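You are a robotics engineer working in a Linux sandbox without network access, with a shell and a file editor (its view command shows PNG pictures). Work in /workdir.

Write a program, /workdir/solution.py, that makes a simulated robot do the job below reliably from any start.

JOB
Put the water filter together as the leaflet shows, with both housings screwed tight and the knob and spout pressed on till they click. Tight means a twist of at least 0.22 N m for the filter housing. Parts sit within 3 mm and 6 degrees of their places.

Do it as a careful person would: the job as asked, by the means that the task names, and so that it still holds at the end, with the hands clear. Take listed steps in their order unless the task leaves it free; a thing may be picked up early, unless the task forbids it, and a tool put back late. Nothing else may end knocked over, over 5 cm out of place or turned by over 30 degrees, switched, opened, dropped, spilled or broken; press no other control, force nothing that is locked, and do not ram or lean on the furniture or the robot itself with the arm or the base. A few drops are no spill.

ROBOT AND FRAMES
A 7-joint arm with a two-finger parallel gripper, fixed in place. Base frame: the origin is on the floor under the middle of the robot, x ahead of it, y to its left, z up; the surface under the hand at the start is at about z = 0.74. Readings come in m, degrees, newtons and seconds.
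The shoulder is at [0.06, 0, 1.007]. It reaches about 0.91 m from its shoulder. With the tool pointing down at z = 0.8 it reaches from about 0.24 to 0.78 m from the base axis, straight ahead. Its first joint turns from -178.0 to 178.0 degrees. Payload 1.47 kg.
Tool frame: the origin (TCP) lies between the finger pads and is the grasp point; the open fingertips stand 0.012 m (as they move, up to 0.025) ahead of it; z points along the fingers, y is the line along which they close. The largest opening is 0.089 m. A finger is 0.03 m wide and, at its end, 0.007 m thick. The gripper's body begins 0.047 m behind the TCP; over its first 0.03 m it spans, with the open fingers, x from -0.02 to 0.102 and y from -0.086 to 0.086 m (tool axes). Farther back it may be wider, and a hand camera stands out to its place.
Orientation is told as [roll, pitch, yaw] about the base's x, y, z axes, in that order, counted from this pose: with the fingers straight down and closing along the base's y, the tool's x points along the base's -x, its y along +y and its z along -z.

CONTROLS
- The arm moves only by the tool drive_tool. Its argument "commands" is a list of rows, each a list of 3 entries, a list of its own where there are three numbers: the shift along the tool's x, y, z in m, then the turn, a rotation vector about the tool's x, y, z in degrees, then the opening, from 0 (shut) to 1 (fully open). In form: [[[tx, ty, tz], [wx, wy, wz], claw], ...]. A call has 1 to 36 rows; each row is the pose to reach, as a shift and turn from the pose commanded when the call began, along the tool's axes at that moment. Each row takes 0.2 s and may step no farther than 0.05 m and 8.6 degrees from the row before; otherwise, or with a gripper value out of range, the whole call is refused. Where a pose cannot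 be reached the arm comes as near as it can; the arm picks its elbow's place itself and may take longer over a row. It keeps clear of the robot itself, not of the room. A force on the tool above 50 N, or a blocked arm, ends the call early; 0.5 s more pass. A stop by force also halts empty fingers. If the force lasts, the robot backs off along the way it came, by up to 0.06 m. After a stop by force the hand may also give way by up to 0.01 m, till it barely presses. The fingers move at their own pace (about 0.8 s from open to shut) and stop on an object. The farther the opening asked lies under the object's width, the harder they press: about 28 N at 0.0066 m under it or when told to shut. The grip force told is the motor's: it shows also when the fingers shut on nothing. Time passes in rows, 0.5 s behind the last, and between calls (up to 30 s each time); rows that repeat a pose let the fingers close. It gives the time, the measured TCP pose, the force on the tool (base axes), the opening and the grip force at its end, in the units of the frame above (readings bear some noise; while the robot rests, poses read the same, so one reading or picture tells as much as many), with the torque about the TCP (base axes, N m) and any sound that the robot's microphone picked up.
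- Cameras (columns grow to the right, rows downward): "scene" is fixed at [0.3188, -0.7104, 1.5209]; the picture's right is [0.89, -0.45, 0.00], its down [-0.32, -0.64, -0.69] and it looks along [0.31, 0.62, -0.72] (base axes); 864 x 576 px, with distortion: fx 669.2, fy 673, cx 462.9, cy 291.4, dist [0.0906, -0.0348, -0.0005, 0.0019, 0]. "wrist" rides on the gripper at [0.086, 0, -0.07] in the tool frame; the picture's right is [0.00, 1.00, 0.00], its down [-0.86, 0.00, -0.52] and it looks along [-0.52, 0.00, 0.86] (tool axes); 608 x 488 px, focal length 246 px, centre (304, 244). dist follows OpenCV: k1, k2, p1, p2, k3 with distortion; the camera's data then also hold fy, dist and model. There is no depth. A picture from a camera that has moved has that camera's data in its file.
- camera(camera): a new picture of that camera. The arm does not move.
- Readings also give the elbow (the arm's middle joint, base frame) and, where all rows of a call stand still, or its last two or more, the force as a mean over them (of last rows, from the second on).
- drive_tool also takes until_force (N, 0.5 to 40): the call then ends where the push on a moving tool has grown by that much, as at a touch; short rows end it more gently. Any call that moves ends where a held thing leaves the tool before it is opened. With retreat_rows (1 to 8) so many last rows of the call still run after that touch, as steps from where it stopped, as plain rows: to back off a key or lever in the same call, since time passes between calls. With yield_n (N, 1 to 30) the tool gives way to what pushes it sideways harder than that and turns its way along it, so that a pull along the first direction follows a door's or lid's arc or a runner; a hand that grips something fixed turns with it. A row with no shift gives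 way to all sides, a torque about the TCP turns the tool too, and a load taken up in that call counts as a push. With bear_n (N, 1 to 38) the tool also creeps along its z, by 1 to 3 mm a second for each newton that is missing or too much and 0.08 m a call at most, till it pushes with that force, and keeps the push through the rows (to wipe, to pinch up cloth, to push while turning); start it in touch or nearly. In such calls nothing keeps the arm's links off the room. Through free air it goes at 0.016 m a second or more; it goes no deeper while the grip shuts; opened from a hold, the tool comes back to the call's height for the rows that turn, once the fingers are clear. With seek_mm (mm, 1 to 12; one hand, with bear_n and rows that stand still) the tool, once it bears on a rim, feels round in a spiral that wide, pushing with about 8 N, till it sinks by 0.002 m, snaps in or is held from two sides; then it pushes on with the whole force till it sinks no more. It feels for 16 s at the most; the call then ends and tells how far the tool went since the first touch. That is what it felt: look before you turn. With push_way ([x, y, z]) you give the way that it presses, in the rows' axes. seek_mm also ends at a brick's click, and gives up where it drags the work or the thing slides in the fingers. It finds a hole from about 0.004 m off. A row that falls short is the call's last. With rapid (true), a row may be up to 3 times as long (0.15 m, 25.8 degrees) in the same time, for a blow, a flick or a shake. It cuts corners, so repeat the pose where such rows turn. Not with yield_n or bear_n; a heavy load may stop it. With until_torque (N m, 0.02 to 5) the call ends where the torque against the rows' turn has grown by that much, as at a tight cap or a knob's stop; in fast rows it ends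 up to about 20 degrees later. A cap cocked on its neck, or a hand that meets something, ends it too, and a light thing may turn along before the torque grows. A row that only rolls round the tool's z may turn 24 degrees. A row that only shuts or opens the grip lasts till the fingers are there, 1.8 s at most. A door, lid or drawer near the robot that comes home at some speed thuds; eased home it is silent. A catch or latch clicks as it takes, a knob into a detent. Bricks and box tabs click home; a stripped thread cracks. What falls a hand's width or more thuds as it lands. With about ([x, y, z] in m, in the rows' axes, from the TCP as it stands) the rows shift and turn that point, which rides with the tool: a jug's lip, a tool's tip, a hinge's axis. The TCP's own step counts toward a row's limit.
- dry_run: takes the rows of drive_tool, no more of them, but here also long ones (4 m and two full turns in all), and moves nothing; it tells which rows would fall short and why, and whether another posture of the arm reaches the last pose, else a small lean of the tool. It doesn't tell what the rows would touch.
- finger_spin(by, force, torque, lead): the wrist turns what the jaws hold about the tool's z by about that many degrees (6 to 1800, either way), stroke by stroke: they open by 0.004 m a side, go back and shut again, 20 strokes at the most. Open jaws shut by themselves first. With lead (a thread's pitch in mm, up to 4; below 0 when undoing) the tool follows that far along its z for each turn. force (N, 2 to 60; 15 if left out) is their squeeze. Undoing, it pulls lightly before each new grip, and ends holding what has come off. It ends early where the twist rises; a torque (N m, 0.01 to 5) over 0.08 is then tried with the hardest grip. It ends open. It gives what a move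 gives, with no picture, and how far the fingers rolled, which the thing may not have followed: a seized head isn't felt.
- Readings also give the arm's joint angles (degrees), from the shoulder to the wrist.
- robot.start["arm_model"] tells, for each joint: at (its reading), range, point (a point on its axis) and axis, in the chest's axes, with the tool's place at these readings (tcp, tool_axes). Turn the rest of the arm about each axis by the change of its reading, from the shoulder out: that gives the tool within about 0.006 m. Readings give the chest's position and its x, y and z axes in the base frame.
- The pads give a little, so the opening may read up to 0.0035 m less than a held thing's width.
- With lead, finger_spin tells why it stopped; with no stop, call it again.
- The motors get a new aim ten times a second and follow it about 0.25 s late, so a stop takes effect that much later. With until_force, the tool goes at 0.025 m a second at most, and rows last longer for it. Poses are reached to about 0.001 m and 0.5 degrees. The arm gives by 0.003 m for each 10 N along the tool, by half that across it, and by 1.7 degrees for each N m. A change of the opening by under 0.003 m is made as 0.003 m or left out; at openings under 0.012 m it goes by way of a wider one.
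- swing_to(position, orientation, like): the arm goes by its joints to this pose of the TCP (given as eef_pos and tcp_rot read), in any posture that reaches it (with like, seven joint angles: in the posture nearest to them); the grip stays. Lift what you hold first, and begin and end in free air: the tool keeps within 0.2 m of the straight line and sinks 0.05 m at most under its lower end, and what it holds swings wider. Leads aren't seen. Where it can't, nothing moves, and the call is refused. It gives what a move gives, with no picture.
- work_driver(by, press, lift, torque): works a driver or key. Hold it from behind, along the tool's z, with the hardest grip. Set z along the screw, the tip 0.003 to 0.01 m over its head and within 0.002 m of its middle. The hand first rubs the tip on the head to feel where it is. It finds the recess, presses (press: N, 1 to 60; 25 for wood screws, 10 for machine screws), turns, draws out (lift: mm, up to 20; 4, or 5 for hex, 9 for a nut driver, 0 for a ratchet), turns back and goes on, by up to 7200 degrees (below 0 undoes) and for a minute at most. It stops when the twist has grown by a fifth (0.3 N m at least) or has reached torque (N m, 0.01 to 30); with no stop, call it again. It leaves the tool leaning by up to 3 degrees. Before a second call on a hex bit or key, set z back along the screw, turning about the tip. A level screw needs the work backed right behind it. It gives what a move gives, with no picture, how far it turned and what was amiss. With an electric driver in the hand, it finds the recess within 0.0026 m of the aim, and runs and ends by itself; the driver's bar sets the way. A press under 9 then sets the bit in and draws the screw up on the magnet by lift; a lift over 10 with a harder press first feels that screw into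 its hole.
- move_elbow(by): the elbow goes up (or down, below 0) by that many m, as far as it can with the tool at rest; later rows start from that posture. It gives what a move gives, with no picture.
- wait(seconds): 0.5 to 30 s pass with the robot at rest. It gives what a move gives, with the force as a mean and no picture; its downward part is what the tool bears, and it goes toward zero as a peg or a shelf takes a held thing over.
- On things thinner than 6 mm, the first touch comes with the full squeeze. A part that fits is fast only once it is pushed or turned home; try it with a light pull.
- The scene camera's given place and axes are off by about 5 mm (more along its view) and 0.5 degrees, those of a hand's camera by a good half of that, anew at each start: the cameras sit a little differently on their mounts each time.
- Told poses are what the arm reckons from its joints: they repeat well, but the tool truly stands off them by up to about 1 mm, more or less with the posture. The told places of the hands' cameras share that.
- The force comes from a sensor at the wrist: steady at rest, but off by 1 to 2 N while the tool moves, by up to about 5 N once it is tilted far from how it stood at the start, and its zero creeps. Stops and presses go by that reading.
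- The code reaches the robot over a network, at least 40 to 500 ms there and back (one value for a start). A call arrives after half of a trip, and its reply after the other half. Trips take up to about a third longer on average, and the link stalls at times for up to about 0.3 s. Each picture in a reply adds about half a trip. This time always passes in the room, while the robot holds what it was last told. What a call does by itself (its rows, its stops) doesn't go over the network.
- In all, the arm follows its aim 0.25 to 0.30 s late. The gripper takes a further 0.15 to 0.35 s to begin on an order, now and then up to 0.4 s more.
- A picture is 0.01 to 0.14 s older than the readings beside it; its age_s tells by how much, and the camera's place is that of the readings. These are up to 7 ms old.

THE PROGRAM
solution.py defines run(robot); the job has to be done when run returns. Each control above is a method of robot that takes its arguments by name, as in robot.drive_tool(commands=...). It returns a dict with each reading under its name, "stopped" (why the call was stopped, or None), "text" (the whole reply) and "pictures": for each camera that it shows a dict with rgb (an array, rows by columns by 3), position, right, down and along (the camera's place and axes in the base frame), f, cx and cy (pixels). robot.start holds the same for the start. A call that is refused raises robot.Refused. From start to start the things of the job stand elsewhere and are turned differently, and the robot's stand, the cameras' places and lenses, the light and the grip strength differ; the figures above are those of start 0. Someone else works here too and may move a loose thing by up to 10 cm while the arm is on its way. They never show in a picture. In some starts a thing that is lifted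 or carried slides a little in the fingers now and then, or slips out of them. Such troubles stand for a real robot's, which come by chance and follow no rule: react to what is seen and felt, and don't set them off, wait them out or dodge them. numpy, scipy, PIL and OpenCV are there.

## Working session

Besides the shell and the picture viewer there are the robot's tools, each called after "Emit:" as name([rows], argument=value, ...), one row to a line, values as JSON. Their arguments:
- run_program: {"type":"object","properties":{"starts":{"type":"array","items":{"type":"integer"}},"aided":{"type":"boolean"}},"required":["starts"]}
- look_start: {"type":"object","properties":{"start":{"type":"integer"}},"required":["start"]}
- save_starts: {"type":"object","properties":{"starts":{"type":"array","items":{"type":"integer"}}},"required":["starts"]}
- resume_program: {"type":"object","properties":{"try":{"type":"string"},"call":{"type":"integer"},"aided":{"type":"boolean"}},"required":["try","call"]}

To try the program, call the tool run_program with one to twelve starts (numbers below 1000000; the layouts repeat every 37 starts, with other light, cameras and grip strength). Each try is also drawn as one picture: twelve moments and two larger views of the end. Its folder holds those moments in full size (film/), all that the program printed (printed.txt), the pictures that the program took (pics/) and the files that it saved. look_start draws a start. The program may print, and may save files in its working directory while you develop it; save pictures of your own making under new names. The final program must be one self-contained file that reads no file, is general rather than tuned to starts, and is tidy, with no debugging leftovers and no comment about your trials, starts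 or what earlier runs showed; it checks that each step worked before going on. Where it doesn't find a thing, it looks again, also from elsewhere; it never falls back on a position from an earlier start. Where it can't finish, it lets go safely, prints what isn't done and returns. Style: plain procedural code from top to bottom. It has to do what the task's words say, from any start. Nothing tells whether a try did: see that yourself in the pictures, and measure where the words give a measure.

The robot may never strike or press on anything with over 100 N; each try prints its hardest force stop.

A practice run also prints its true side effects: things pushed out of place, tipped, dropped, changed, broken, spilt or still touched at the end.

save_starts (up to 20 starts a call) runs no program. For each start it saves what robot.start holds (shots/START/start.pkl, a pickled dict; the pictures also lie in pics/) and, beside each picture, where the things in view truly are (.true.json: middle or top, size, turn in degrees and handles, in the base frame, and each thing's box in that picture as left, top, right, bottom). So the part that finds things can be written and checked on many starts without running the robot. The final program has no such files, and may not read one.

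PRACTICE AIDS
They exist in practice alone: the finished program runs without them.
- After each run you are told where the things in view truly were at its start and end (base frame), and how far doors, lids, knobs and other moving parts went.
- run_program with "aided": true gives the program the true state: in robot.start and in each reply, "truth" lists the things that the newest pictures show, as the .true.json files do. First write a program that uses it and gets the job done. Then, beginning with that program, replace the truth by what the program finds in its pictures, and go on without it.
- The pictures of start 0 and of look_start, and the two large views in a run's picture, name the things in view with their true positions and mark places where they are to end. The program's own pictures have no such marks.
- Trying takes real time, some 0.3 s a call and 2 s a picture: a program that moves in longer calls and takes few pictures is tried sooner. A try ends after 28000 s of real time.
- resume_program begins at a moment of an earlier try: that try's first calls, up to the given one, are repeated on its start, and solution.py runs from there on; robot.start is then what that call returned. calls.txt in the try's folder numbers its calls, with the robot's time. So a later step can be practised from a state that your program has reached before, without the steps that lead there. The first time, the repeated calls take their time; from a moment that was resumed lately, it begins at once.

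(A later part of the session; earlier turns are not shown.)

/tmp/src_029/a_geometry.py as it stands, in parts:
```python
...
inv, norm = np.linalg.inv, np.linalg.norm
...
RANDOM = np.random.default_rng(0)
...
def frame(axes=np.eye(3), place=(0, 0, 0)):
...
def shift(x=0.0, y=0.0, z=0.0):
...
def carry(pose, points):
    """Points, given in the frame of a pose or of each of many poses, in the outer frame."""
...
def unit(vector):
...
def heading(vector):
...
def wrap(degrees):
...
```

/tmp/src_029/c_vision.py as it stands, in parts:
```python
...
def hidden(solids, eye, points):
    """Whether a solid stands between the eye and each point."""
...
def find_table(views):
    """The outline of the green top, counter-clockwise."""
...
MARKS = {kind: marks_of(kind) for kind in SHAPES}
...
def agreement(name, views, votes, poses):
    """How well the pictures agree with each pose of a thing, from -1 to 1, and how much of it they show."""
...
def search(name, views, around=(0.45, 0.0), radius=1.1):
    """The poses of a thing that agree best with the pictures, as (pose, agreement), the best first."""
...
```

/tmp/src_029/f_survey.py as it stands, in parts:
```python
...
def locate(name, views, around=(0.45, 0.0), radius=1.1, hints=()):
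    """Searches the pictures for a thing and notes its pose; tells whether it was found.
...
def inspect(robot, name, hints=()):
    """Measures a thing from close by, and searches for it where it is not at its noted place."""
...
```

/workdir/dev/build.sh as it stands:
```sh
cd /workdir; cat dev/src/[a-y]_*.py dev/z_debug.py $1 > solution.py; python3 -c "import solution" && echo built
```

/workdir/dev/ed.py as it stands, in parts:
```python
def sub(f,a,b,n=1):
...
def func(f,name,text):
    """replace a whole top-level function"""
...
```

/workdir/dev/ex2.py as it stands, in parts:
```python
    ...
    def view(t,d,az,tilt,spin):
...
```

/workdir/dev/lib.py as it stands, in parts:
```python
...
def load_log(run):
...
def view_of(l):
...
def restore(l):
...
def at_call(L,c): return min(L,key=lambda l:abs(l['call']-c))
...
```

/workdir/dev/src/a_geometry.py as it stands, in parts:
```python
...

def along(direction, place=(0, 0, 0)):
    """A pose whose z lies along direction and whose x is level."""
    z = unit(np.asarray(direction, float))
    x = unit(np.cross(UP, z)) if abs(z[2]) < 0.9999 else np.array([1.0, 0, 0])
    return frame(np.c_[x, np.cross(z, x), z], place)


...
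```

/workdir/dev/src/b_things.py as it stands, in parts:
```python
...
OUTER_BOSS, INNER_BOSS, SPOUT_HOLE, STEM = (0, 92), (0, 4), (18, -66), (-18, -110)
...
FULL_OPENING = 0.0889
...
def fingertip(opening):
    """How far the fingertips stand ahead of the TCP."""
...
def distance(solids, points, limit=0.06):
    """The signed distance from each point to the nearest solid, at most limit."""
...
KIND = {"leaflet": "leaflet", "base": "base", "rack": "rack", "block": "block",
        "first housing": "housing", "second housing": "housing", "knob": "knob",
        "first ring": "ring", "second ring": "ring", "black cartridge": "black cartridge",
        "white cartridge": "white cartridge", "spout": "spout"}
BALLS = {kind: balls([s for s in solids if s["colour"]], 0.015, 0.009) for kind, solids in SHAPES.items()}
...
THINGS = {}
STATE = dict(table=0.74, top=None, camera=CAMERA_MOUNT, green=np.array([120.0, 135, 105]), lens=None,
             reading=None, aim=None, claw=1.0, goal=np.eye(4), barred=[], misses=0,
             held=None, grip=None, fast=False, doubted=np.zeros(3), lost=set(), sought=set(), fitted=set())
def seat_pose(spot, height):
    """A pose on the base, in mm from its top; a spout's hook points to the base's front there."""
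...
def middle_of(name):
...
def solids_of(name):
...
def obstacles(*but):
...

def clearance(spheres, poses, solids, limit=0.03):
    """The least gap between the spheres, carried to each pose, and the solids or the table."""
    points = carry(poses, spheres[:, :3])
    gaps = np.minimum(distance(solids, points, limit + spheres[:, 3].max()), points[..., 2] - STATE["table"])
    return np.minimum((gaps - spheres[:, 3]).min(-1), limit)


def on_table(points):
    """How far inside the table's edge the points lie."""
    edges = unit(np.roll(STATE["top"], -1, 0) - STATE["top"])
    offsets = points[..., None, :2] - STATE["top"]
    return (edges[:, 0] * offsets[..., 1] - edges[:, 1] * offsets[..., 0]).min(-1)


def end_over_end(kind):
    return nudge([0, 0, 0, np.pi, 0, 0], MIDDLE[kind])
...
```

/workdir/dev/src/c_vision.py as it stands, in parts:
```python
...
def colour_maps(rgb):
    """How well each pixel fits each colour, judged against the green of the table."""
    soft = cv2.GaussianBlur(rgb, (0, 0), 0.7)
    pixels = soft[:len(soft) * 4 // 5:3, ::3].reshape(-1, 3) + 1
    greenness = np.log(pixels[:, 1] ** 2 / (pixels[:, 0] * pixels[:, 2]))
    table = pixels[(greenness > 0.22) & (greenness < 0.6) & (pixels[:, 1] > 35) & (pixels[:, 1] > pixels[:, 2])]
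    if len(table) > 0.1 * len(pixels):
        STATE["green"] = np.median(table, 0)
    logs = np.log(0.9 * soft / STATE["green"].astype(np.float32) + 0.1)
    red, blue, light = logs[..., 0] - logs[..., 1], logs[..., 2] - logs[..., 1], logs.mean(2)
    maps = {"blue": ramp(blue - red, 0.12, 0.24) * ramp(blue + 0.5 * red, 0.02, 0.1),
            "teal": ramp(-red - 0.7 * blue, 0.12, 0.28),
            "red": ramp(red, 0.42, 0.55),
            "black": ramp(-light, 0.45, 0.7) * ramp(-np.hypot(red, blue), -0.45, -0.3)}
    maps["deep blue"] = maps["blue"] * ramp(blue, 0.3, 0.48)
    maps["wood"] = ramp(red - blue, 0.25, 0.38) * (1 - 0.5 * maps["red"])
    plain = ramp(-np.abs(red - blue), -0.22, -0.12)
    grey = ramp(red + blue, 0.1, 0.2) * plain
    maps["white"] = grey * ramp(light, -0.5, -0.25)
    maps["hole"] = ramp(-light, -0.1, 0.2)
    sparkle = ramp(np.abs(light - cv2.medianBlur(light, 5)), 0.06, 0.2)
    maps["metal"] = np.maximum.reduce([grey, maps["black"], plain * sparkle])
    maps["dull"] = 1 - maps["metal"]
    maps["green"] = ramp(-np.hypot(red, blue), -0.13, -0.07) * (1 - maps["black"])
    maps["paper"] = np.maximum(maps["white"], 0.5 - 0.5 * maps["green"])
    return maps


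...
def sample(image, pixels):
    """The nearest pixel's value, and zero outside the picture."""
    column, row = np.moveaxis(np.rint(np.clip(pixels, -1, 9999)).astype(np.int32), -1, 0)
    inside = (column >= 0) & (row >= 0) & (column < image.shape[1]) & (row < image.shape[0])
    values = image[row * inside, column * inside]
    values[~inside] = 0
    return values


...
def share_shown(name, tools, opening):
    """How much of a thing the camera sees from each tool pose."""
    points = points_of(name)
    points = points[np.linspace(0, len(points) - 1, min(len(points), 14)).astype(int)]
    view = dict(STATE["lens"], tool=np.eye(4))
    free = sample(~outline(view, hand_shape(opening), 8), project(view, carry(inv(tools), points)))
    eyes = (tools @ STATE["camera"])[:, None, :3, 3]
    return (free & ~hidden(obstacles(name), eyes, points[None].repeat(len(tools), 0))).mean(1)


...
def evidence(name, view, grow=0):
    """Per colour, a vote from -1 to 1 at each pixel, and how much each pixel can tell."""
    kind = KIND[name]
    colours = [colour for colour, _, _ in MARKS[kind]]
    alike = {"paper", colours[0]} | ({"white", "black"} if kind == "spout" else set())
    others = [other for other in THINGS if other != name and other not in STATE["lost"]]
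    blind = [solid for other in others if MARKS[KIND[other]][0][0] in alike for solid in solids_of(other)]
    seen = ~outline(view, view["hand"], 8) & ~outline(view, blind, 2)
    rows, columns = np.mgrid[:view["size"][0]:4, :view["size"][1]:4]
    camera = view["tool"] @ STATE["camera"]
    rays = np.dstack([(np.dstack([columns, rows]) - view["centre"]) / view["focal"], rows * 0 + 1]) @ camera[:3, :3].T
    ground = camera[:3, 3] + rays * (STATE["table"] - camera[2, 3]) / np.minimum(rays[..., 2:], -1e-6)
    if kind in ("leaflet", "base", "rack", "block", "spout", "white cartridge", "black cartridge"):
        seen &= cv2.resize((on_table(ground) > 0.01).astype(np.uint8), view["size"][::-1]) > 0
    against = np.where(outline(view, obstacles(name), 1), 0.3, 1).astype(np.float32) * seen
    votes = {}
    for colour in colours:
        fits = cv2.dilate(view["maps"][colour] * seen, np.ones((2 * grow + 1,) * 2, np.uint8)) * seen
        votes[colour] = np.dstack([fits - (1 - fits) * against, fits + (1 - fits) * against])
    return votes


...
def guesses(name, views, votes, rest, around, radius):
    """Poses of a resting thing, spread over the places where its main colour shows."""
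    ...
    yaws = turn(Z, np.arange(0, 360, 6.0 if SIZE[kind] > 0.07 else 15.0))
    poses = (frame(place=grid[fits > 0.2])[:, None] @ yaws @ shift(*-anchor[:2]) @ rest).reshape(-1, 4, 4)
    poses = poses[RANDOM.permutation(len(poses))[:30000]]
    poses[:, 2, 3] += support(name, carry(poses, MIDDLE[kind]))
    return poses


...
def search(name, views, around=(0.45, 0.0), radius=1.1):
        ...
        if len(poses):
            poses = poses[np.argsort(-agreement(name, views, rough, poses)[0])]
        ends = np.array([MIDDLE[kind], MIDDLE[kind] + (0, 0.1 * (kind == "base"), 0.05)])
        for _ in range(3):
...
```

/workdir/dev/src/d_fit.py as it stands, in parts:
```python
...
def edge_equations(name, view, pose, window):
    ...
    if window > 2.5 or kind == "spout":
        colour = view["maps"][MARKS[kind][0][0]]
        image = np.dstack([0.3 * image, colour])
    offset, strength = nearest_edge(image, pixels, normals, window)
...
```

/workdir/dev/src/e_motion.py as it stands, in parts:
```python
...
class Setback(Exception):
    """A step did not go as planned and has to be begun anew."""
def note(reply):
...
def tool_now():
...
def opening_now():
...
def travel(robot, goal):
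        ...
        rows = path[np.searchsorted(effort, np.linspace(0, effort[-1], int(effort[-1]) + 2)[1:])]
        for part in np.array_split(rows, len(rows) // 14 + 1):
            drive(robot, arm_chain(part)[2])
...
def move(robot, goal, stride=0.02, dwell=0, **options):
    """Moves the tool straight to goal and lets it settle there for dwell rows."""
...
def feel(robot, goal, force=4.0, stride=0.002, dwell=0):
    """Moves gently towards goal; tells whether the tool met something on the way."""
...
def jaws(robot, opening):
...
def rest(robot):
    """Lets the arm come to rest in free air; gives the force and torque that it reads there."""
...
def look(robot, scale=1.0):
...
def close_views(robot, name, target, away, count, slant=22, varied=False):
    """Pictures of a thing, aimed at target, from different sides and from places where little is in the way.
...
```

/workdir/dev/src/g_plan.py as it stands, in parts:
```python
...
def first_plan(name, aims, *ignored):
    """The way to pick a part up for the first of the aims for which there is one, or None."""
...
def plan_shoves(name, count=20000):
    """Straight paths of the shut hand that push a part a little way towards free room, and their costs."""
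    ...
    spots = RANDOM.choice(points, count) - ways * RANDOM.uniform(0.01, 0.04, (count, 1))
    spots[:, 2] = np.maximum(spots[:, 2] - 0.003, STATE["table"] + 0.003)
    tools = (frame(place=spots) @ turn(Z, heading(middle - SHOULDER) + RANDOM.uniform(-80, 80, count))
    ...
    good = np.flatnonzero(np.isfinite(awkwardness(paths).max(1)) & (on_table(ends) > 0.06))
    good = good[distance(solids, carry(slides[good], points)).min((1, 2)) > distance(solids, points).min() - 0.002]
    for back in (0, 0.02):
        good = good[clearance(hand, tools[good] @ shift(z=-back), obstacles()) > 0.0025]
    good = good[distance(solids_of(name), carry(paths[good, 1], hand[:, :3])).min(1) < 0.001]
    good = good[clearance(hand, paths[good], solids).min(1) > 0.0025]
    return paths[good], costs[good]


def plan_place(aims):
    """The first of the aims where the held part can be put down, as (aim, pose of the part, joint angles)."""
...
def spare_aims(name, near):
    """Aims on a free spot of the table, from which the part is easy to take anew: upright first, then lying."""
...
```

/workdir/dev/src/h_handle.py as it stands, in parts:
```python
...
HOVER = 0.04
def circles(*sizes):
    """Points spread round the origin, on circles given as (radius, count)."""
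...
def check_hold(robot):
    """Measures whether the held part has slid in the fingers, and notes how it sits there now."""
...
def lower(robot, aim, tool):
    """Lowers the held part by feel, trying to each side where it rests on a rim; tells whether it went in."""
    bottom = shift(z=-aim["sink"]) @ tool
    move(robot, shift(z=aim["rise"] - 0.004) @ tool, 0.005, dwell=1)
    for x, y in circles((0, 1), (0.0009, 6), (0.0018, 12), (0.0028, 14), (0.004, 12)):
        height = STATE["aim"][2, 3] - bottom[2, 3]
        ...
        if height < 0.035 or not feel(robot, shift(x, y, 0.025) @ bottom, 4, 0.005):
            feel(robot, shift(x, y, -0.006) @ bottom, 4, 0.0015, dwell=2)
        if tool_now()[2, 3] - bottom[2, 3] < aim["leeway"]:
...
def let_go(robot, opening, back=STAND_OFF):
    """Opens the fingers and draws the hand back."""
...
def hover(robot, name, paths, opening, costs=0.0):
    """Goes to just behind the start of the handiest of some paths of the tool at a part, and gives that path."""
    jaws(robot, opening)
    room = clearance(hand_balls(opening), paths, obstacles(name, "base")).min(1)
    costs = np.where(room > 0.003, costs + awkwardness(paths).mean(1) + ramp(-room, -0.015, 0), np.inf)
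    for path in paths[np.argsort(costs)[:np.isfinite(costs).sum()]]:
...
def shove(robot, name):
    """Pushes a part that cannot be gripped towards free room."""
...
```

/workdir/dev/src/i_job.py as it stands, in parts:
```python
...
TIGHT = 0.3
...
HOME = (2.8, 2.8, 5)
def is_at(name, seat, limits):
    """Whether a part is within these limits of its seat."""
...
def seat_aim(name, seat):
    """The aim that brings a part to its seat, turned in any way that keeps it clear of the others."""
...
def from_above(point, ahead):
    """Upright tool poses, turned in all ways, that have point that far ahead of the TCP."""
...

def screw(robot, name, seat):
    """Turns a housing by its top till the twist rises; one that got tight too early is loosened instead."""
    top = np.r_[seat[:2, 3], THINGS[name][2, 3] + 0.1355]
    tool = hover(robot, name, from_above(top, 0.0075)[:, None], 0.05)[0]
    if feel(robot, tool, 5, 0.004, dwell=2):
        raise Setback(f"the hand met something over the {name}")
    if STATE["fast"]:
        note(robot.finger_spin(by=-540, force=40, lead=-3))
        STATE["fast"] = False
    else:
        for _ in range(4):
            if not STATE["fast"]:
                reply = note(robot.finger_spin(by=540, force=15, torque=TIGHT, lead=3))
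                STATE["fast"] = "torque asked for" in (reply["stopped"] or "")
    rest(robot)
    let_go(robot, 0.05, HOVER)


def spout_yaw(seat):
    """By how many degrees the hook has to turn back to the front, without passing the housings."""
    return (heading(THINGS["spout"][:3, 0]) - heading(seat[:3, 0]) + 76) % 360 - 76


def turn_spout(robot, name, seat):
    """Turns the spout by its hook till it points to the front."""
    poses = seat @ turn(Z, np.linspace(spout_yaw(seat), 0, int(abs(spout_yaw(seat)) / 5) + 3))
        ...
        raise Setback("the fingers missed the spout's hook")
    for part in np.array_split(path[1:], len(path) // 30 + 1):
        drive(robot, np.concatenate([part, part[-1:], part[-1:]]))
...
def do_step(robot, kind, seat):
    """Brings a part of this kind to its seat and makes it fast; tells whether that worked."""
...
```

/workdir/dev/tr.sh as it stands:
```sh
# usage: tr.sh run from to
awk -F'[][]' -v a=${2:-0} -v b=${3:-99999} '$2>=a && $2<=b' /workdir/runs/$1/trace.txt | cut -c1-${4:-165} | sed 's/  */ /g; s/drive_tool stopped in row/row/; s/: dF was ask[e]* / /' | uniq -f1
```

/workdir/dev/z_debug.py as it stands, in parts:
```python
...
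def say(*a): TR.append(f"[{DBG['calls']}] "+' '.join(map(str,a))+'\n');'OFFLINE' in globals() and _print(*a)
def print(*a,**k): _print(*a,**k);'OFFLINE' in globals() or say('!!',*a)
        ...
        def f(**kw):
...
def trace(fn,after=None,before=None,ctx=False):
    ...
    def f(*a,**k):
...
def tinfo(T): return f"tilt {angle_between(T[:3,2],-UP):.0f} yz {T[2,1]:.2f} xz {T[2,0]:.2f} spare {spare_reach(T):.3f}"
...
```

View /tmp/a.png

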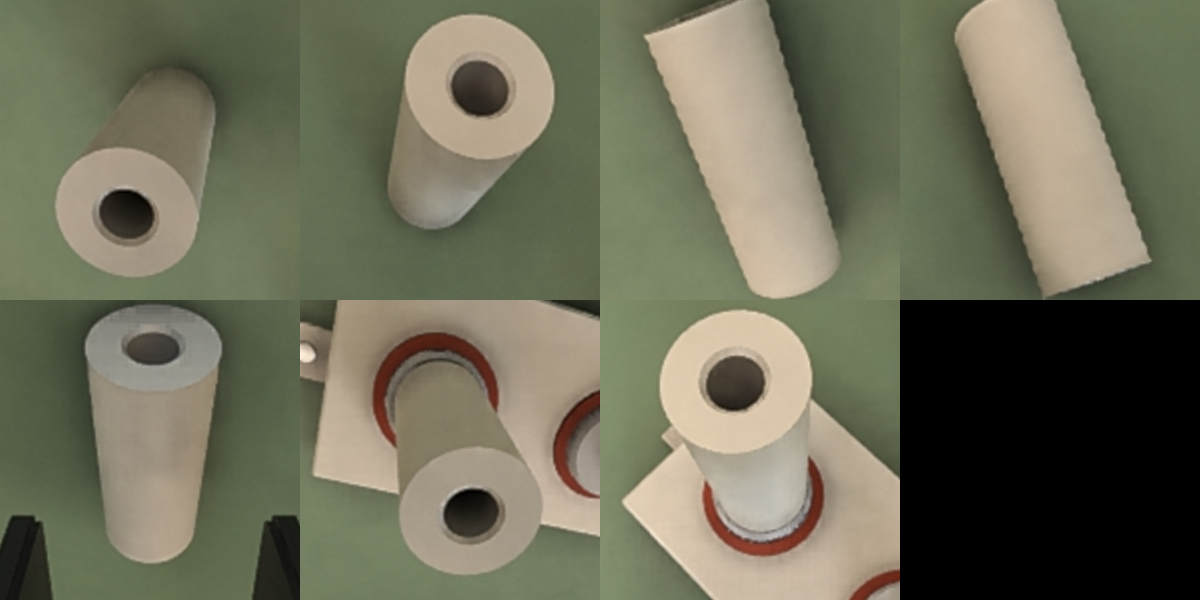

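```bash
cd /workdir && cat > /tmp/e5.py <<'E'
exec(open('/workdir/dev/ed.py').read())
sub('c_','''    return maps
''','''    return {colour: fits.astype(np.float16) for colour, fits in maps.items()}
''')
sub('c_','''        fits = cv2.dilate(view["maps"][colour] * seen, np.ones((2 * grow + 1,) * 2, np.uint8)) * seen
        votes[colour] = np.dstack([fits - (1 - fits) * against, fits + (1 - fits) * against])''','''        fits = cv2.dilate(np.float32(view["maps"][colour]) * seen, np.ones((2 * grow + 1,) * 2, np.uint8)) * seen
        votes[colour] = np.float16(np.dstack([fits - (1 - fits) * against, fits + (1 - fits) * against]))''')
sub('c_','''    values = image[row * inside, column * inside]
''','''    values = np.float32(image[row * inside, column * inside])
''')
sub('c_','''view["tool"]))
    eyes''','''view["tool"]))
    eyes''',0) if 0 else None
sub('c_','''    return (free & ~hidden(obstacles(name), eyes, points[None].repeat(len(tools), 0))).mean(1)''','''    return (free * ~hidden(obstacles(name), eyes, points[None].repeat(len(tools), 0))).mean(1)''')
sub('c_','''    poses = (frame(place=grid[fits > 0.2])[:, None] @ yaws @ shift(*-anchor[:2]) @ rest).reshape(-1, 4, 4)
    poses = poses[RANDOM.permutation(len(poses))[:30000]]
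''','''    spot, yaw = np.divmod(RANDOM.permutation(np.sum(fits > 0.2) * len(yaws))[:30000], len(yaws))
    poses = frame(place=grid[fits > 0.2][spot]) @ yaws[yaw] @ shift(*-anchor[:2]) @ rest
''')
sub('c_','''            poses = poses[np.argsort(-agreement(name, views, rough, poses)[0])]
''','''            scores = [agreement(name, views, rough, some)[0] for some in batches(poses, 2000)]
            poses = poses[np.argsort(-np.concatenate(scores))]
''')
sub('a_','''def along(direction''','''def batches(items, size):
    return np.array_split(items, len(items) // size + 1)


def along(direction''')
sub('e_','np.array_split(rows, len(rows) // 14 + 1)','batches(rows, 14)')
sub('i_','np.array_split(path[1:], len(path) // 30 + 1)','batches(path[1:], 30)')
sub('d_','''colour = view["maps"][MARKS[kind][0][0]]
        image = np.dstack([0.3 * image, colour])''','''image = np.dstack([0.3 * image, view["maps"][MARKS[kind][0][0]]])''')
E
python3 /tmp/e5.py; python3 /tmp/t48.py 031_start24 | sed -n '1,2p;$p'; cat > /tmp/t50.py <<'E'
exec(open('/workdir/dev/lib.py').read())
import tracemalloc
tracemalloc.start()
def peak(t,f):
    tracemalloc.reset_peak();b=tracemalloc.get_traced_memory()[0];r=f();_print(t,(tracemalloc.get_traced_memory()[1]-b)>>20,'MB');return r
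L=load_log('031_start28');l=at_call(L,267);restore(l)
V=peak('views',lambda:[view_of(x) for x in L[:4]]);restore(l)
peak('table',lambda:find_table(V))
for n in ('base','leaflet','spout','first housing','knob','white cartridge'):
    peak('search '+n,lambda:search(n,V))
    peak('locate '+n,lambda:locate(n,V))
for n in ('spout','first housing','knob'):
    peak('plan '+n,lambda:first_plan(n,[seat_aim(n,seat_pose(OUTER_BOSS,3.5))]+spare_aims(n,middle_of(n))))
    peak('shove '+n,lambda:plan_shoves(n))
travel=lambda *a:0;look=lambda *a:0
peak('close',lambda:close_views(None,'base',middle_of('base'),0.17,4,varied=True))
peak('close',lambda:close_views(None,'spout',middle_of('spout'),0.17,2))
E
python3 /tmp/t50.py
```

```text
12 243 MB 1
cal 336 MB 14
end 336 MB 32
views 71 MB
table 4 MB
search base 45 MB
locate base 45 MB
search leaflet 29 MB
locate leaflet 29 MB
search spout 105 MB
locate spout 105 MB
search first housing 118 MB
locate first housing 118 MB
search knob 117 MB
locate knob 117 MB
search white cartridge 118 MB
locate white cartridge 118 MB
plan spout 125 MB
shove spout 229 MB
plan first housing 106 MB
shove first housing 2461 MB
plan knob 66 MB
shove knob 55 MB
close 33 MB
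close 19 MB
```

```bash
cd /workdir && cat > /tmp/e6.py <<'E'
exec(open('/workdir/dev/ed.py').read())
func('b_','clearance','''
def clearance(spheres, poses, solids, limit=0.03):
    """The least gap between the spheres, carried to each pose, and the solids or the table."""
    least = []
    for some in batches(poses.reshape(-1, 4, 4), 100000 // len(spheres)):
        points = carry(some, spheres[:, :3])
        gaps = np.minimum(distance(solids, points, limit + spheres[:, 3].max()), points[..., 2] - STATE["table"])
        least.append((gaps - spheres[:, 3]).min(-1))
    return np.minimum(np.concatenate(least), limit).reshape(poses.shape[:-2])
''')
func('b_','on_table','''
def on_table(points):
    """How far inside the table's edge the points lie."""
    inside = np.inf
    for corner, following in zip(STATE["top"], np.roll(STATE["top"], -1, 0)):
        inside = np.minimum(inside, (points[..., :2] - corner) @ (unit(following - corner)[::-1] * [-1, 1]))
    return inside
''')
sub('g_','''    good = good[distance(solids, carry(slides[good], points)).min((1, 2)) > distance(solids, points).min() - 0.002]
    for back in (0, 0.02):
        good = good[clearance(hand, tools[good] @ shift(z=-back), obstacles()) > 0.0025]
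    good = good[distance(solids_of(name), carry(paths[good, 1], hand[:, :3])).min(1) < 0.001]
    good = good[clearance(hand, paths[good], solids).min(1) > 0.0025]
    return paths[good], costs[good]
''','''    for back in (0, 0.02):
        good = good[clearance(hand, tools[good] @ shift(z=-back), obstacles()) > 0.0025]
    good = good[clearance(hand, paths[good, 1], solids_of(name)) < 0]
    good = good[clearance(hand, paths[good], solids).min(1) > 0.0025]
    gaps = clearance(BALLS[KIND[name]], slides[good] @ THINGS[name], solids)
    good = good[gaps.min(1) > gaps[:, 0] - 0.002]
    return paths[good], costs[good]
''')
func('i_','screw','''
def screw(robot, name, seat):
    """Turns a housing by its top till the twist rises; one that got tight too early is loosened instead.

    A housing that is down but not tight may have dropped past its thread: it is lifted and set on again.
    """
    top = np.r_[seat[:2, 3], THINGS[name][2, 3] + 0.1355]
    tool = hover(robot, name, from_above(top, 0.0075)[:, None], 0.05)[0]
    if feel(robot, tool, 5, 0.004, dwell=2):
        raise Setback(f"the hand met something over the {name}")
    if STATE["fast"]:
        note(robot.finger_spin(by=-540, force=40, lead=-3))
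        STATE["fast"] = False
    else:
        if is_at(name, seat, HOME):
            jaws(robot, 0)
            feel(robot, shift(z=0.012) @ tool, 8, 0.001)
            feel(robot, tool, 4, 0.0005, dwell=2)
        for _ in range(3):
            if not STATE["fast"]:
                reply = note(robot.finger_spin(by=540, force=15, torque=TIGHT, lead=3))
                STATE["fast"] = "torque asked for" in (reply["stopped"] or "")
    rest(robot)
    let_go(robot, 0.05, HOVER)
''')
E
python3 /tmp/e6.py; python3 /tmp/t50.py | paste -sd' '; python3 /tmp/t48.py 031_start24 | sed -n '1,2p;$p'; python3 - <<'E'
exec(open('/workdir/dev/lib.py').read())
L=load_log('029_start19');l=at_call(L,182);restore(l);t0=time.time();P,c=plan_shoves('second ring');print(len(P),time.time()-t0)
for p in P[np.argsort(c)[:4]]: print('  ',carry(p[0],[0,0,fingertip(0)]),round(heading(p[-1][:3,3]-p[0][:3,3])),tinfo(p[0]))
E
cat > /tmp/b1.py <<'E'
def test(robot):
    STATE['fitted']|={'first ring','second ring','white cartridge','black cartridge','second housing'}
    say(do_step(robot,'housing',seat_pose(INNER_BOSS,3.5)))
E
python3 dev/mk.py 031_start27 402 /tmp/b1.py
```

```text
views 71 MB table 4 MB search base 37 MB locate base 37 MB search leaflet 29 MB locate leaflet 29 MB search spout 42 MB locate spout 42 MB search first housing 34 MB locate first housing 34 MB search knob 25 MB locate knob 25 MB search white cartridge 25 MB locate white cartridge 25 MB plan spout 125 MB shove spout 47 MB plan first housing 13 MB shove first housing 48 MB plan knob 11 MB shove knob 47 MB close 33 MB close 19 MB
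12 242 MB 1
cal 263 MB 12
end 263 MB 29
72 0.788841724395752
   [0.5858 0.1793 0.7739] -172 tilt 0 yz 0.00 xz 0.00 spare 0.166
   [0.582  0.1796 0.7739] -170 tilt 0 yz 0.00 xz 0.00 spare 0.169
   [0.59   0.181  0.7739] -170 tilt 0 yz 0.00 xz 0.00 spare 0.161
   [0.5856 0.1957 0.771 ] -156 tilt 0 yz 0.00 xz 0.00 spare 0.161
built
resume at call 402 ('inspect', 'first housing')
```

Emit:
resume_program(try="runs/031_start27", call=402, aided=true)

```text
start 27: the program ran to its end; ended at 1043 s after 31 calls; force stops 0; side effects: none; picture: runs/032_start27/film.png
truly, at the start (base frame, m): sealing ring middle [0.54, -0.195, 0.754], turned -90.0 degrees; white filter cartridge middle [0.614, 0.315, 0.787], turned 122.0 degrees; sealing ring middle [0.54, -0.285, 0.754], turned -90.0 degrees; black filter cartridge middle [0.365, 0.166, 0.787], turned 109.0 degrees; filter housing middle [0.727, 0.129, 0.768], turned 37.0 degrees; filter housing middle [0.517, 0.463, 0.768], turned -4.0 degrees; spout middle [0.652, -0.248, 0.751], turned 175.0 degrees; tap knob middle [0.693, -0.067, 0.751], turned 152.0 degrees
truly, at the end (base frame, m): 
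[412] inspect 2s first housing at [0.5908 0.0548 0.835 ] tilt 0.3 
[412]   is_at True [ 0.5 -0.8  0.2] 
[417]   is_at True [ 0.5 -0.8  0.2] 
[420]     drive_tool stopped in row 11: dF was ask  z=0.9214 F=[-0.2, 0.1, -0.1] w=0.0317
[421]     finger_spin  {'fingers rolled': 540.0} z=0.9174 F=[0.1, 0.2, 0.0] w=0.0477
[422]     finger_spin  {'fingers rolled': 540.0} z=0.9131 F=[0.0, 0.2, 0.0] w=0.048
[423]     finger_spin the twist at the wrist rose to the torque asked for {'fingers rolled': 21.0} z=0.9134 F=[0.0, 0.1, 0.0] w=0.0483
[433] inspect 2s first housing at [0.5905 0.0546 0.8349] tilt 0.3 
[433]   is_at True [ 0.1 -0.8  0.3] 
[433] ===== housing True t=1042
[433] True

cpu 4 pics 4
```

```bash
cd /workdir && grep -A70 "plan knob seat=True" runs/031_start31/trace.txt | head -75 | cut -c1-170 | sed 's/  */ /g; s/drive_tool stopped in//; s/: dF was ask[e]* / /' | awk 'NR<16 || NR>48'; for s in 25 26 27 28 30 32 33 35; do echo -n "$s: "; awk '/place seat=True/{n=0} /drive_tool stopped/{n++} /lowered/{printf "%d ", n}' runs/031_start$s/trace.txt; echo; done
```

```text
[330] plan knob seat=True 1s cost 0.84 w 0.030/0.046 lean 0 tcp [ 0. 0. 33.1297] tilt 0 yz -0.00 xz -0.00 spare 0.069
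[338] picked met 0.71 w 0.0288 dz 0.4
[340] hold met 0.65/0.67 w 0.0288 d [-0.7 -0. 0.1 0. 0. 0. ] err [ 1.1 -0.4 -0.4] true tilt 0 yaw 85.0
[340] place seat=True 0s tilt 0 yz -0.00 xz 0.00 spare 0.209
[343] hold met 0.64/0.66 w 0.0288 d [-0.6 -0. 0. 0. 0. 0. ] err [ 1.3 -0.4 0.1] true tilt 0 yaw 90.0
[346]  row 18 z=0.8103 F=[0.9, 0.0, -0.4] w=0.0288
[350]  row 5 z=0.812 F=[0.5, 0.5, -0.1] w=0.0288
[354]  row 6 z=0.8126 F=[0.1, -0.4, 0.3] w=0.0288
[358]  row 6 z=0.8121 F=[0.4, -0.4, 0.2] w=0.0288
[362]  row 7 z=0.8121 F=[1.8, -0.9, 0.1] w=0.0288
[366]  row 6 z=0.8104 F=[1.1, 0.7, -0.4] w=0.0288
[370]  row 5 z=0.8124 F=[0.4, 0.5, 0.0] w=0.0288
[374]  row 6 z=0.812 F=[0.3, 0.1, -0.2] w=0.0288
[378]  row 5 z=0.8129 F=[0.0, 0.2, 0.0] w=0.0288
[382]  row 6 z=0.8127 F=[0.2, -0.1, -0.1] w=0.0288
[518]  row 6 z=0.8133 F=[0.5, 0.3, 0.3] w=0.0288
[522]  row 6 z=0.8133 F=[0.2, 0.1, 0.2] w=0.0288
[525] lowered False [-0.8 -0.2 34.8] F [0.1, 0.0, -0.4]
[525] !! the knob does not go in, and is taken anew
[525] place seat=False 0s tilt 0 yz 0.00 xz 0.00 spare 0.222
[526] corrective swing [-13. -1. 13. 1. 1. -0. -1.]
[528] corrective swing [-21. 2. 22. 0. -10. 0. 7.]
[531] hold met 0.64/0.65 w 0.0288 d [-0.4 -0. -1.2 0. -0. -0. ] err [ 1. -0.4 -1.3] true tilt 0 yaw 92.0
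[535]  row 20 z=0.7722 F=[0.2, 0.0, 0.4] w=0.0288
[535] lowered True [ 0.3 0. -0.7] F [0.2, 0.0, 0.4]
[544] inspect 1s knob at [0.4067 0.3602 0.7494] tilt 0.0 err [-0.3 0.2 -0.6] true tilt 0 yaw 92.0
[544] plan knob seat=True 1s cost 0.84 w 0.030/0.046 lean 0 tcp [ 0. 0. 33.1297] tilt 0 yz -0.00 xz 0.00 spare 0.223
[552] picked met 0.66 w 0.0301 dz -0.1
[554] hold met 0.67/0.69 w 0.0301 d [ 0.3 -0. -0.7 -0. 0. -0. ] err [ 0.7 0.4 -0.5] true tilt 0 yaw 91.0
[554] place seat=True 0s tilt 0 yz 0.00 xz 0.00 spare 0.209
[555] corrective swing [ 11. 0. -11. 0. 0. -0. -1.]
[557] corrective swing [ 19. 1. -20. -0. 9. 1. -7.]
[560] hold met 0.67/0.67 w 0.0301 d [ 0.4 -0. -0.7 -0. 0. -0. ] err [ 0.3 0.2 -0.7] true tilt 0 yaw 87.0
[563]  row 23 z=0.802 F=[0.4, 0.1, 0.3] w=0.0301
[563] lowered True [ 0. 0.2 -0.4] F [0.4, 0.1, 0.3]
[574] inspect 1s knob at [ 0.572 -0.0097 0.7774] tilt 0.0 err [ 0. 0.3 -2.6] true tilt 0 yaw 87.0
[574] is_at True [0.3 0.1 0. ] 
[582]  row 10 z=0.8161 F=[0.1, 0.1, 0.6] w=0.0
[587] drive_tool {'heard': 'snap'} z=0.8147 F=[-0.7, 0.1, 23.4] w=0.0
[590] press True [(20, [1.0, 1.0, 18.0]), (24, [-1.0, 0.0, 24.0]), (10, [2.0, 1.0, 11.0]), (2, [1.0, -0.0, 3.0])]
[599] inspect 1s knob at [ 0.5722 -0.0097 0.7774] tilt 0.0 err [ 0.2 0.3 -0.6] true tilt 0 yaw 87.0
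[599] is_at True [0.1 0. 0. ] 
25: 1 1 5 1 1 1 1 4 
26: 1 1 1 1 1 1 4 11 
27: 1 1 2 1 1 1 1 1 1 
28: 1 1 1 1 1 1 1 1 
30: 0 1 1 1 1 1 1 3 
32: 1 1 1 1 1 1 1 11 
33: 0 1 1 1 1 1 1 5 
35: 1 1 4 1 1 1 1 1 
```

```bash
cd /workdir && cat > /tmp/b1.py <<'E'
def test(robot):
    name='knob';seat=seat_pose(STEM,0);aim=seat_aim(name,seat)
    yaw=heading((tool_now()@STATE['held'][1])[:3,0]);pose=min(aim['poses'],key=lambda p:abs(wrap(heading(p[:3,0])-yaw)))
    tool=pose@inv(STATE['held'][1]);say(tool[:3,3])
    for x,y in ((0,0),(0.0009,0),(0,-0.0009),(-0.0009,0),(0,0.0009),(0.0015,0),(-0.0015,0)):
        move(robot,shift(x,y,0.017)@tool,0.005,dwell=1);rest(robot);STATE['aim']=STATE['aim']
        feel(robot,shift(x,y,0.002)@tool,9,0.001,dwell=2)
        say(x,y,np.round((tool_now()[:3,3]-tool[:3,3])*1e3,1),STATE['reading']['force'])
        move(robot,shift(0,0,0.017+tool[2,3]-STATE['aim'][2,3])@STATE['aim'],0.003)
    check_hold(robot)
E
python3 dev/mk.py 031_start31 343 /tmp/b1.py
```

```text
built
resume at call 343 ('check_hold',)
```

Emit:
resume_program(try="runs/031_start31", call=343, aided=true)

```text
start 31: the program ran to its end; ended at 849 s after 31 calls; force stops 0; side effects: wf knob is still touched; picture: runs/033_start31/film.png
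truly, at the start (base frame, m): sealing ring middle [0.54, -0.145, 0.754], turned -90.0 degrees; white filter cartridge middle [0.508, 0.131, 0.787], turned 123.0 degrees; sealing ring middle [0.54, -0.235, 0.754], turned -90.0 degrees; black filter cartridge middle [0.581, 0.51, 0.787], turned -96.0 degrees; filter housing middle [0.433, 0.234, 0.768], turned 150.0 degrees; filter housing middle [0.689, 0.205, 0.768], turned -80.0 degrees; spout middle [0.758, -0.029, 0.751], turned -24.0 degrees; tap knob middle [0.683, -0.197, 0.751], turned 85.0 degrees
truly, at the end (base frame, m): sealing ring middle [0.591, 0.192, 0.77], turned -88.0 degrees; white filter cartridge middle [0.59, 0.192, 0.83], turned 118.0 degrees; sealing ring middle [0.59, 0.104, 0.77], turned -85.0 degrees; black filter cartridge middle [0.59, 0.105, 0.83], turned -91.0 degrees; filter housing middle [0.59, 0.104, 0.839], turned -106.0 degrees; filter housing middle [0.59, 0.192, 0.839], turned 110.0 degrees; spout middle [0.758, -0.029, 0.751], turned -24.0 degrees; tap knob middle [0.569, -0.01, 0.798], turned 91.0 degrees; leaflet middle [0.955, -0.017, 0.873], turned -88.0 degrees
[344] [ 0.5722 -0.0099  0.8029]
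[347] 0 0 [ 0.4 -0.3  2.1] [3.0, 1.2, -0.8]
[351] 0.0009 0 [1.1 0.3 2.3] [0.2, 0.2, 0.0]
[355] 0 -0.0009 [ 0.2 -0.2  2. ] [0.7, 0.3, -0.2]
[359] -0.0009 0 [ 0.1 -0.2  3.1] [3.0, -0.3, 0.9]
[363] 0 0.0009 [ 0.2 -0.   2.5] [1.6, -2.2, 0.9]
[367]     drive_tool stopped in row 14: dF was ask  z=0.8117 F=[0.4, 0.3, -0.1] w=0.0288
[367] 0.0015 0 [ 1.  -0.1  8.8] [0.4, 0.3, -0.1]
[371] -0.0015 0 [0.2 0.1 4.5] [4.1, 0.5, 1.2]
[374] hold met 0.67/0.67 w 0.0288 d [-0.3 -0.  -0.1  0.   0.   0. ]  err [ 1.2  0.2 -0.5] true tilt 1 yaw 91.0

cpu 1 pics 1
```

```bash
cd /workdir && cat > /tmp/e7.py <<'E'
exec(open('/workdir/dev/ed.py').read())
sub('h_','''    bottom = shift(z=-aim["sink"]) @ tool
''','''    bottom, force = shift(z=-aim["sink"]) @ tool, 4 if KIND[STATE["held"][0]] == "ring" else 8.5
''')
sub('h_','feel(robot, shift(x, y, -0.006) @ bottom, 4, 0.0015, dwell=2)','feel(robot, shift(x, y, -0.007) @ bottom, force, 0.0013, dwell=2)')
sub('h_','circles((0, 1), (0.0009, 6), (0.0018, 12), (0.0028, 14), (0.004, 12))','circles((0, 1), (0.0012, 6), (0.0025, 12), (0.004, 12))')
E
python3 /tmp/e7.py; cat > /tmp/b1.py <<'E'
def test(robot):
    n='second ring';inspect(robot,n);shove(robot,n);inspect(robot,n)
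    say(do_step(robot,'ring',seat_pose(OUTER_BOSS,0)))
E
python3 dev/mk.py 029_start19 182 /tmp/b1.py
```

```text
built
resume at call 182 ('inspect', 'second ring')
```

Emit:
resume_program(try="runs/029_start19", call=182, aided=true)

```text
start 19: the program ran to its end; ended at 293 s after 25 calls; force stops 0; side effects: none; picture: runs/034_start19/film.png
truly, at the start (base frame, m): sealing ring middle [0.54, -0.195, 0.754], turned -90.0 degrees; white filter cartridge middle [0.439, 0.057, 0.787], turned -62.0 degrees; sealing ring middle [0.539, -0.288, 0.754], turned -90.0 degrees; black filter cartridge middle [0.47, 0.218, 0.787], turned -96.0 degrees; filter housing middle [0.69, 0.022, 0.768], turned 34.0 degrees; filter housing middle [0.642, 0.282, 0.768], turned 59.0 degrees; spout middle [0.782, -0.166, 0.751], turned -98.0 degrees; tap knob middle [0.515, -0.079, 0.751], turned 143.0 degrees
truly, at the end (base frame, m): sealing ring middle [0.482, 0.127, 0.742], turned -27.0 degrees; white filter cartridge middle [0.439, 0.057, 0.787], turned -62.0 degrees; black filter cartridge middle [0.42, 0.347, 0.787], turned -106.0 degrees; filter housing middle [0.69, 0.022, 0.768], turned 34.0 degrees; filter housing middle [0.642, 0.282, 0.768], turned 59.0 degrees; spout middle [0.782, -0.166, 0.751], turned -98.0 degrees; tap knob middle [0.515, -0.079, 0.751], turned 143.0 degrees; leaflet middle [0.894, 0.163, 0.873], turned -85.0 degrees
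[206] inspect 2s second ring at [0.4817 0.1273 0.742 ] tilt 0.0 err [-0.3  0.3 -0. ] true tilt 0 yaw -27.0
[206] shove second ring

Traceback (most recent call last):
  File "solution.py", line 1844, in run
    try: _run(spy(robot))
         ~~~~^^^^^^^^^^^^
  File "solution.py", line 1856, in _run
    try: test(robot)
         ~~~~^^^^^^^
  File "solution.py", line 1849, in test
    n='second ring';inspect(robot,n);shove(robot,n);inspect(robot,n)
                                     ~~~~~^^^^^^^^^
  File "solution.py", line 1807, in f
    try: r=g(*a,**k)
           ~^^^^^^^^
  File "solution.py", line 1496, in shove
    path = hover(robot, name, paths, 0, costs)
  File "solution.py", line 1473, in hover
    raise Setback(f"no way to the {name}")
<run_path>.Setback: no way to the second ring
cpu 3 pics 5
```

```bash
cd /workdir && cat > /tmp/e8.py <<'E'
exec(open('/workdir/dev/ed.py').read())
sub('h_','np.where(room > 0.003,','np.where(room > 0.002,')
sub('g_','STATE["table"] + 0.003)','STATE["table"] + 0.0025)')
sub('g_','> 0.0025]','> 0.002]',2)
E
python3 /tmp/e8.py; cat > /tmp/b1.py <<'E'
def test(robot):
    n='second ring';look(robot);say([t for t in DBG['truth'] if 'ring' in t['name']]);inspect(robot,n);shove(robot,n);inspect(robot,n)
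    say(do_step(robot,'ring',seat_pose(OUTER_BOSS,0)))
E
python3 dev/mk.py 029_start19 128 /tmp/b1.py
```

```text
built
resume at call 128 ('inspect', 'second ring')
```

Emit:
resume_program(try="runs/029_start19", call=128, aided=true)

```text
start 19: the program ran to its end; ended at 359 s after 116 calls; force stops 0; side effects: none; picture: runs/035_start19/film.png
truly, at the start (base frame, m): sealing ring middle [0.54, -0.195, 0.754], turned -90.0 degrees; white filter cartridge middle [0.439, 0.057, 0.787], turned -62.0 degrees; sealing ring middle [0.539, -0.288, 0.754], turned -90.0 degrees; black filter cartridge middle [0.47, 0.218, 0.787], turned -96.0 degrees; filter housing middle [0.69, 0.022, 0.768], turned 34.0 degrees; filter housing middle [0.642, 0.282, 0.768], turned 59.0 degrees; spout middle [0.782, -0.166, 0.751], turned -98.0 degrees; tap knob middle [0.515, -0.079, 0.751], turned 143.0 degrees
truly, at the end (base frame, m): sealing ring middle [0.59, 0.142, 0.77], turned -53.0 degrees; white filter cartridge middle [0.439, 0.057, 0.787], turned -62.0 degrees; sealing ring middle [0.539, -0.288, 0.754], turned -90.0 degrees; black filter cartridge middle [0.47, 0.218, 0.787], turned -96.0 degrees; filter housing middle [0.69, 0.022, 0.768], turned 34.0 degrees; filter housing middle [0.642, 0.282, 0.768], turned 59.0 degrees; spout middle [0.782, -0.166, 0.751], turned -98.0 degrees; leaflet middle [0.894, 0.163, 0.873], turned -85.0 degrees
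trying again: no place for the held part
trying again: stopped in row 9: the held thing left the tool; the commanded pose is now the measured one
[131] [{'name': 'sealing ring', 'centre': [0.482, 0.127, 0.742], 'size': [0.056, 0.056, 0.004], 'yaw': -27.0, 'tilt': 0, 'foot_top_z': [0.74, 0.744]}, {'name': 'sealing ring', 'centre': [0.539, -0.288, 0.754], 'size': [0.056, 0.056, 0.004], 'yaw': -90.0, 'tilt': 0, 'foot_top_z': [0.752, 0.756]}]
[152] inspect 3s second ring at [0.4816 0.1271 0.742 ] tilt 0.0 err [-0.4  0.1 -0. ] true tilt 0 yaw -27.0
[152] shove second ring
[158] shoved
[177] inspect 2s second ring at [0.4325 0.1675 0.742 ] tilt 0.0 err [-0.5 -0.5 -0. ] true tilt 0 yaw -27.0
[185] inspect 1s second ring at [0.4325 0.1673 0.742 ] tilt 0.0 err [-0.5 -0.7 -0. ] true tilt 0 yaw -27.0
[185] plan second ring seat=True 0s cost 0.60 w 0.011/0.022 lean 0 tcp [ 0.     22.4    27.8465] tilt 0 yz 0.00 xz -0.00 spare 0.316
[193]     drive_tool stopped in row 8: dF was aske  z=0.765 F=[0.2, 0.0, 1.1] w=0.022
[196] picked met 0.83 w 0.0095 dz -2.0
[198] hold met 0.84/0.84 w 0.0095 d [-0.5  0.2  0.   0.3 -0.1  0. ]  err [-0.8  0.8 -0. ] true tilt 0 yaw -25.0
[198] !! trying again: no place for the held part
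[202] hold met 0.83/0.83 w 0.0095 d [-0.5  0.1  0.1  0.3 -0.4 -0. ]  err [-0.8 -0.   0.1] true tilt 0 yaw -25.0
[202] place seat=True 0s tilt 0 yz 0.00 xz 0.00 spare 0.169
[203]     drive_tool stopped in row 9: the held thing left the tool; the commanded pose is   z=0.8696 F=[0.3, 0.2, 0.6] w=0.0
[203] !! trying again: stopped in row 9: the held thing left the tool; the commanded pose is now the measured one
[206] find_missing second ring ['second ring']
[225] inspect 3s second ring at [0.5895 0.1501 0.7796] tilt 19.3 err [-1.5  0.1 -0.4] true tilt 21 yaw -53.0
[225]   is_at False [ 7.6  9.8 19.3] 
[232]     drive_tool stopped in row 11: dF was ask  z=0.8007 F=[2.1, 0.5, -2.8] w=0.0435
[244] inspect 1s second ring at [0.5898 0.1426 0.7699] tilt 0.0 err [-0.2  0.6 -0.1] true tilt 0 yaw -53.0
[244]   is_at True [0.6 0.1 0.1] 
[244] ===== ring True t=359
[244] True

cpu 21 pics 24
```

```bash
cd /workdir && cat > dev/drops.py <<'E'
# practice only: lets go of each part once, somewhere on its way
_drive=drive;_rng=np.random.default_rng();DROPPED=set()
def drive(robot,poses,**o):
    n=STATE['held'] and STATE['held'][0]
    if n and n not in DROPPED and sys._getframe(1).f_code.co_name=='travel' and len(poses)>4 and _rng.random()<0.4:
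        DROPPED.add(n);k=_rng.integers(1,len(poses)-2);_drive(robot,poses[:k]);STATE['claw']=min(1,(opening_now()+0.012)/FULL_OPENING)
        try: _drive(robot,poses[k:k+4])
        finally: jaws(robot,0)
        raise Setback('(drop) '+n)
    return _drive(robot,poses,**o)
import sys
E
bash dev/build.sh dev/drops.py; cat > dev/sum.py <<'E'
"""python3 dev/sum.py 036 : events of each try"""
import sys,glob,re
for d in sorted(glob.glob(f'/workdir/runs/{sys.argv[1]}_*')):
    try: T=open(d+'/trace.txt').read().splitlines()
    except Exception: print(d,'no trace');continue
    ev=[]
    for l in T:
        c=l.split(']')[0][1:]
        if '!!' in l and 'cpu' not in l: ev.append(c+':'+l.split('!! ')[1].replace('trying again: ','').replace('the ','')[:48])
        elif re.search(r'\] (shove |hemmed)',l): ev.append(c+':'+l.split('] ',1)[1])
    print(d.split('/')[-1],' | '.join(ev))
E
```

```text
built
```

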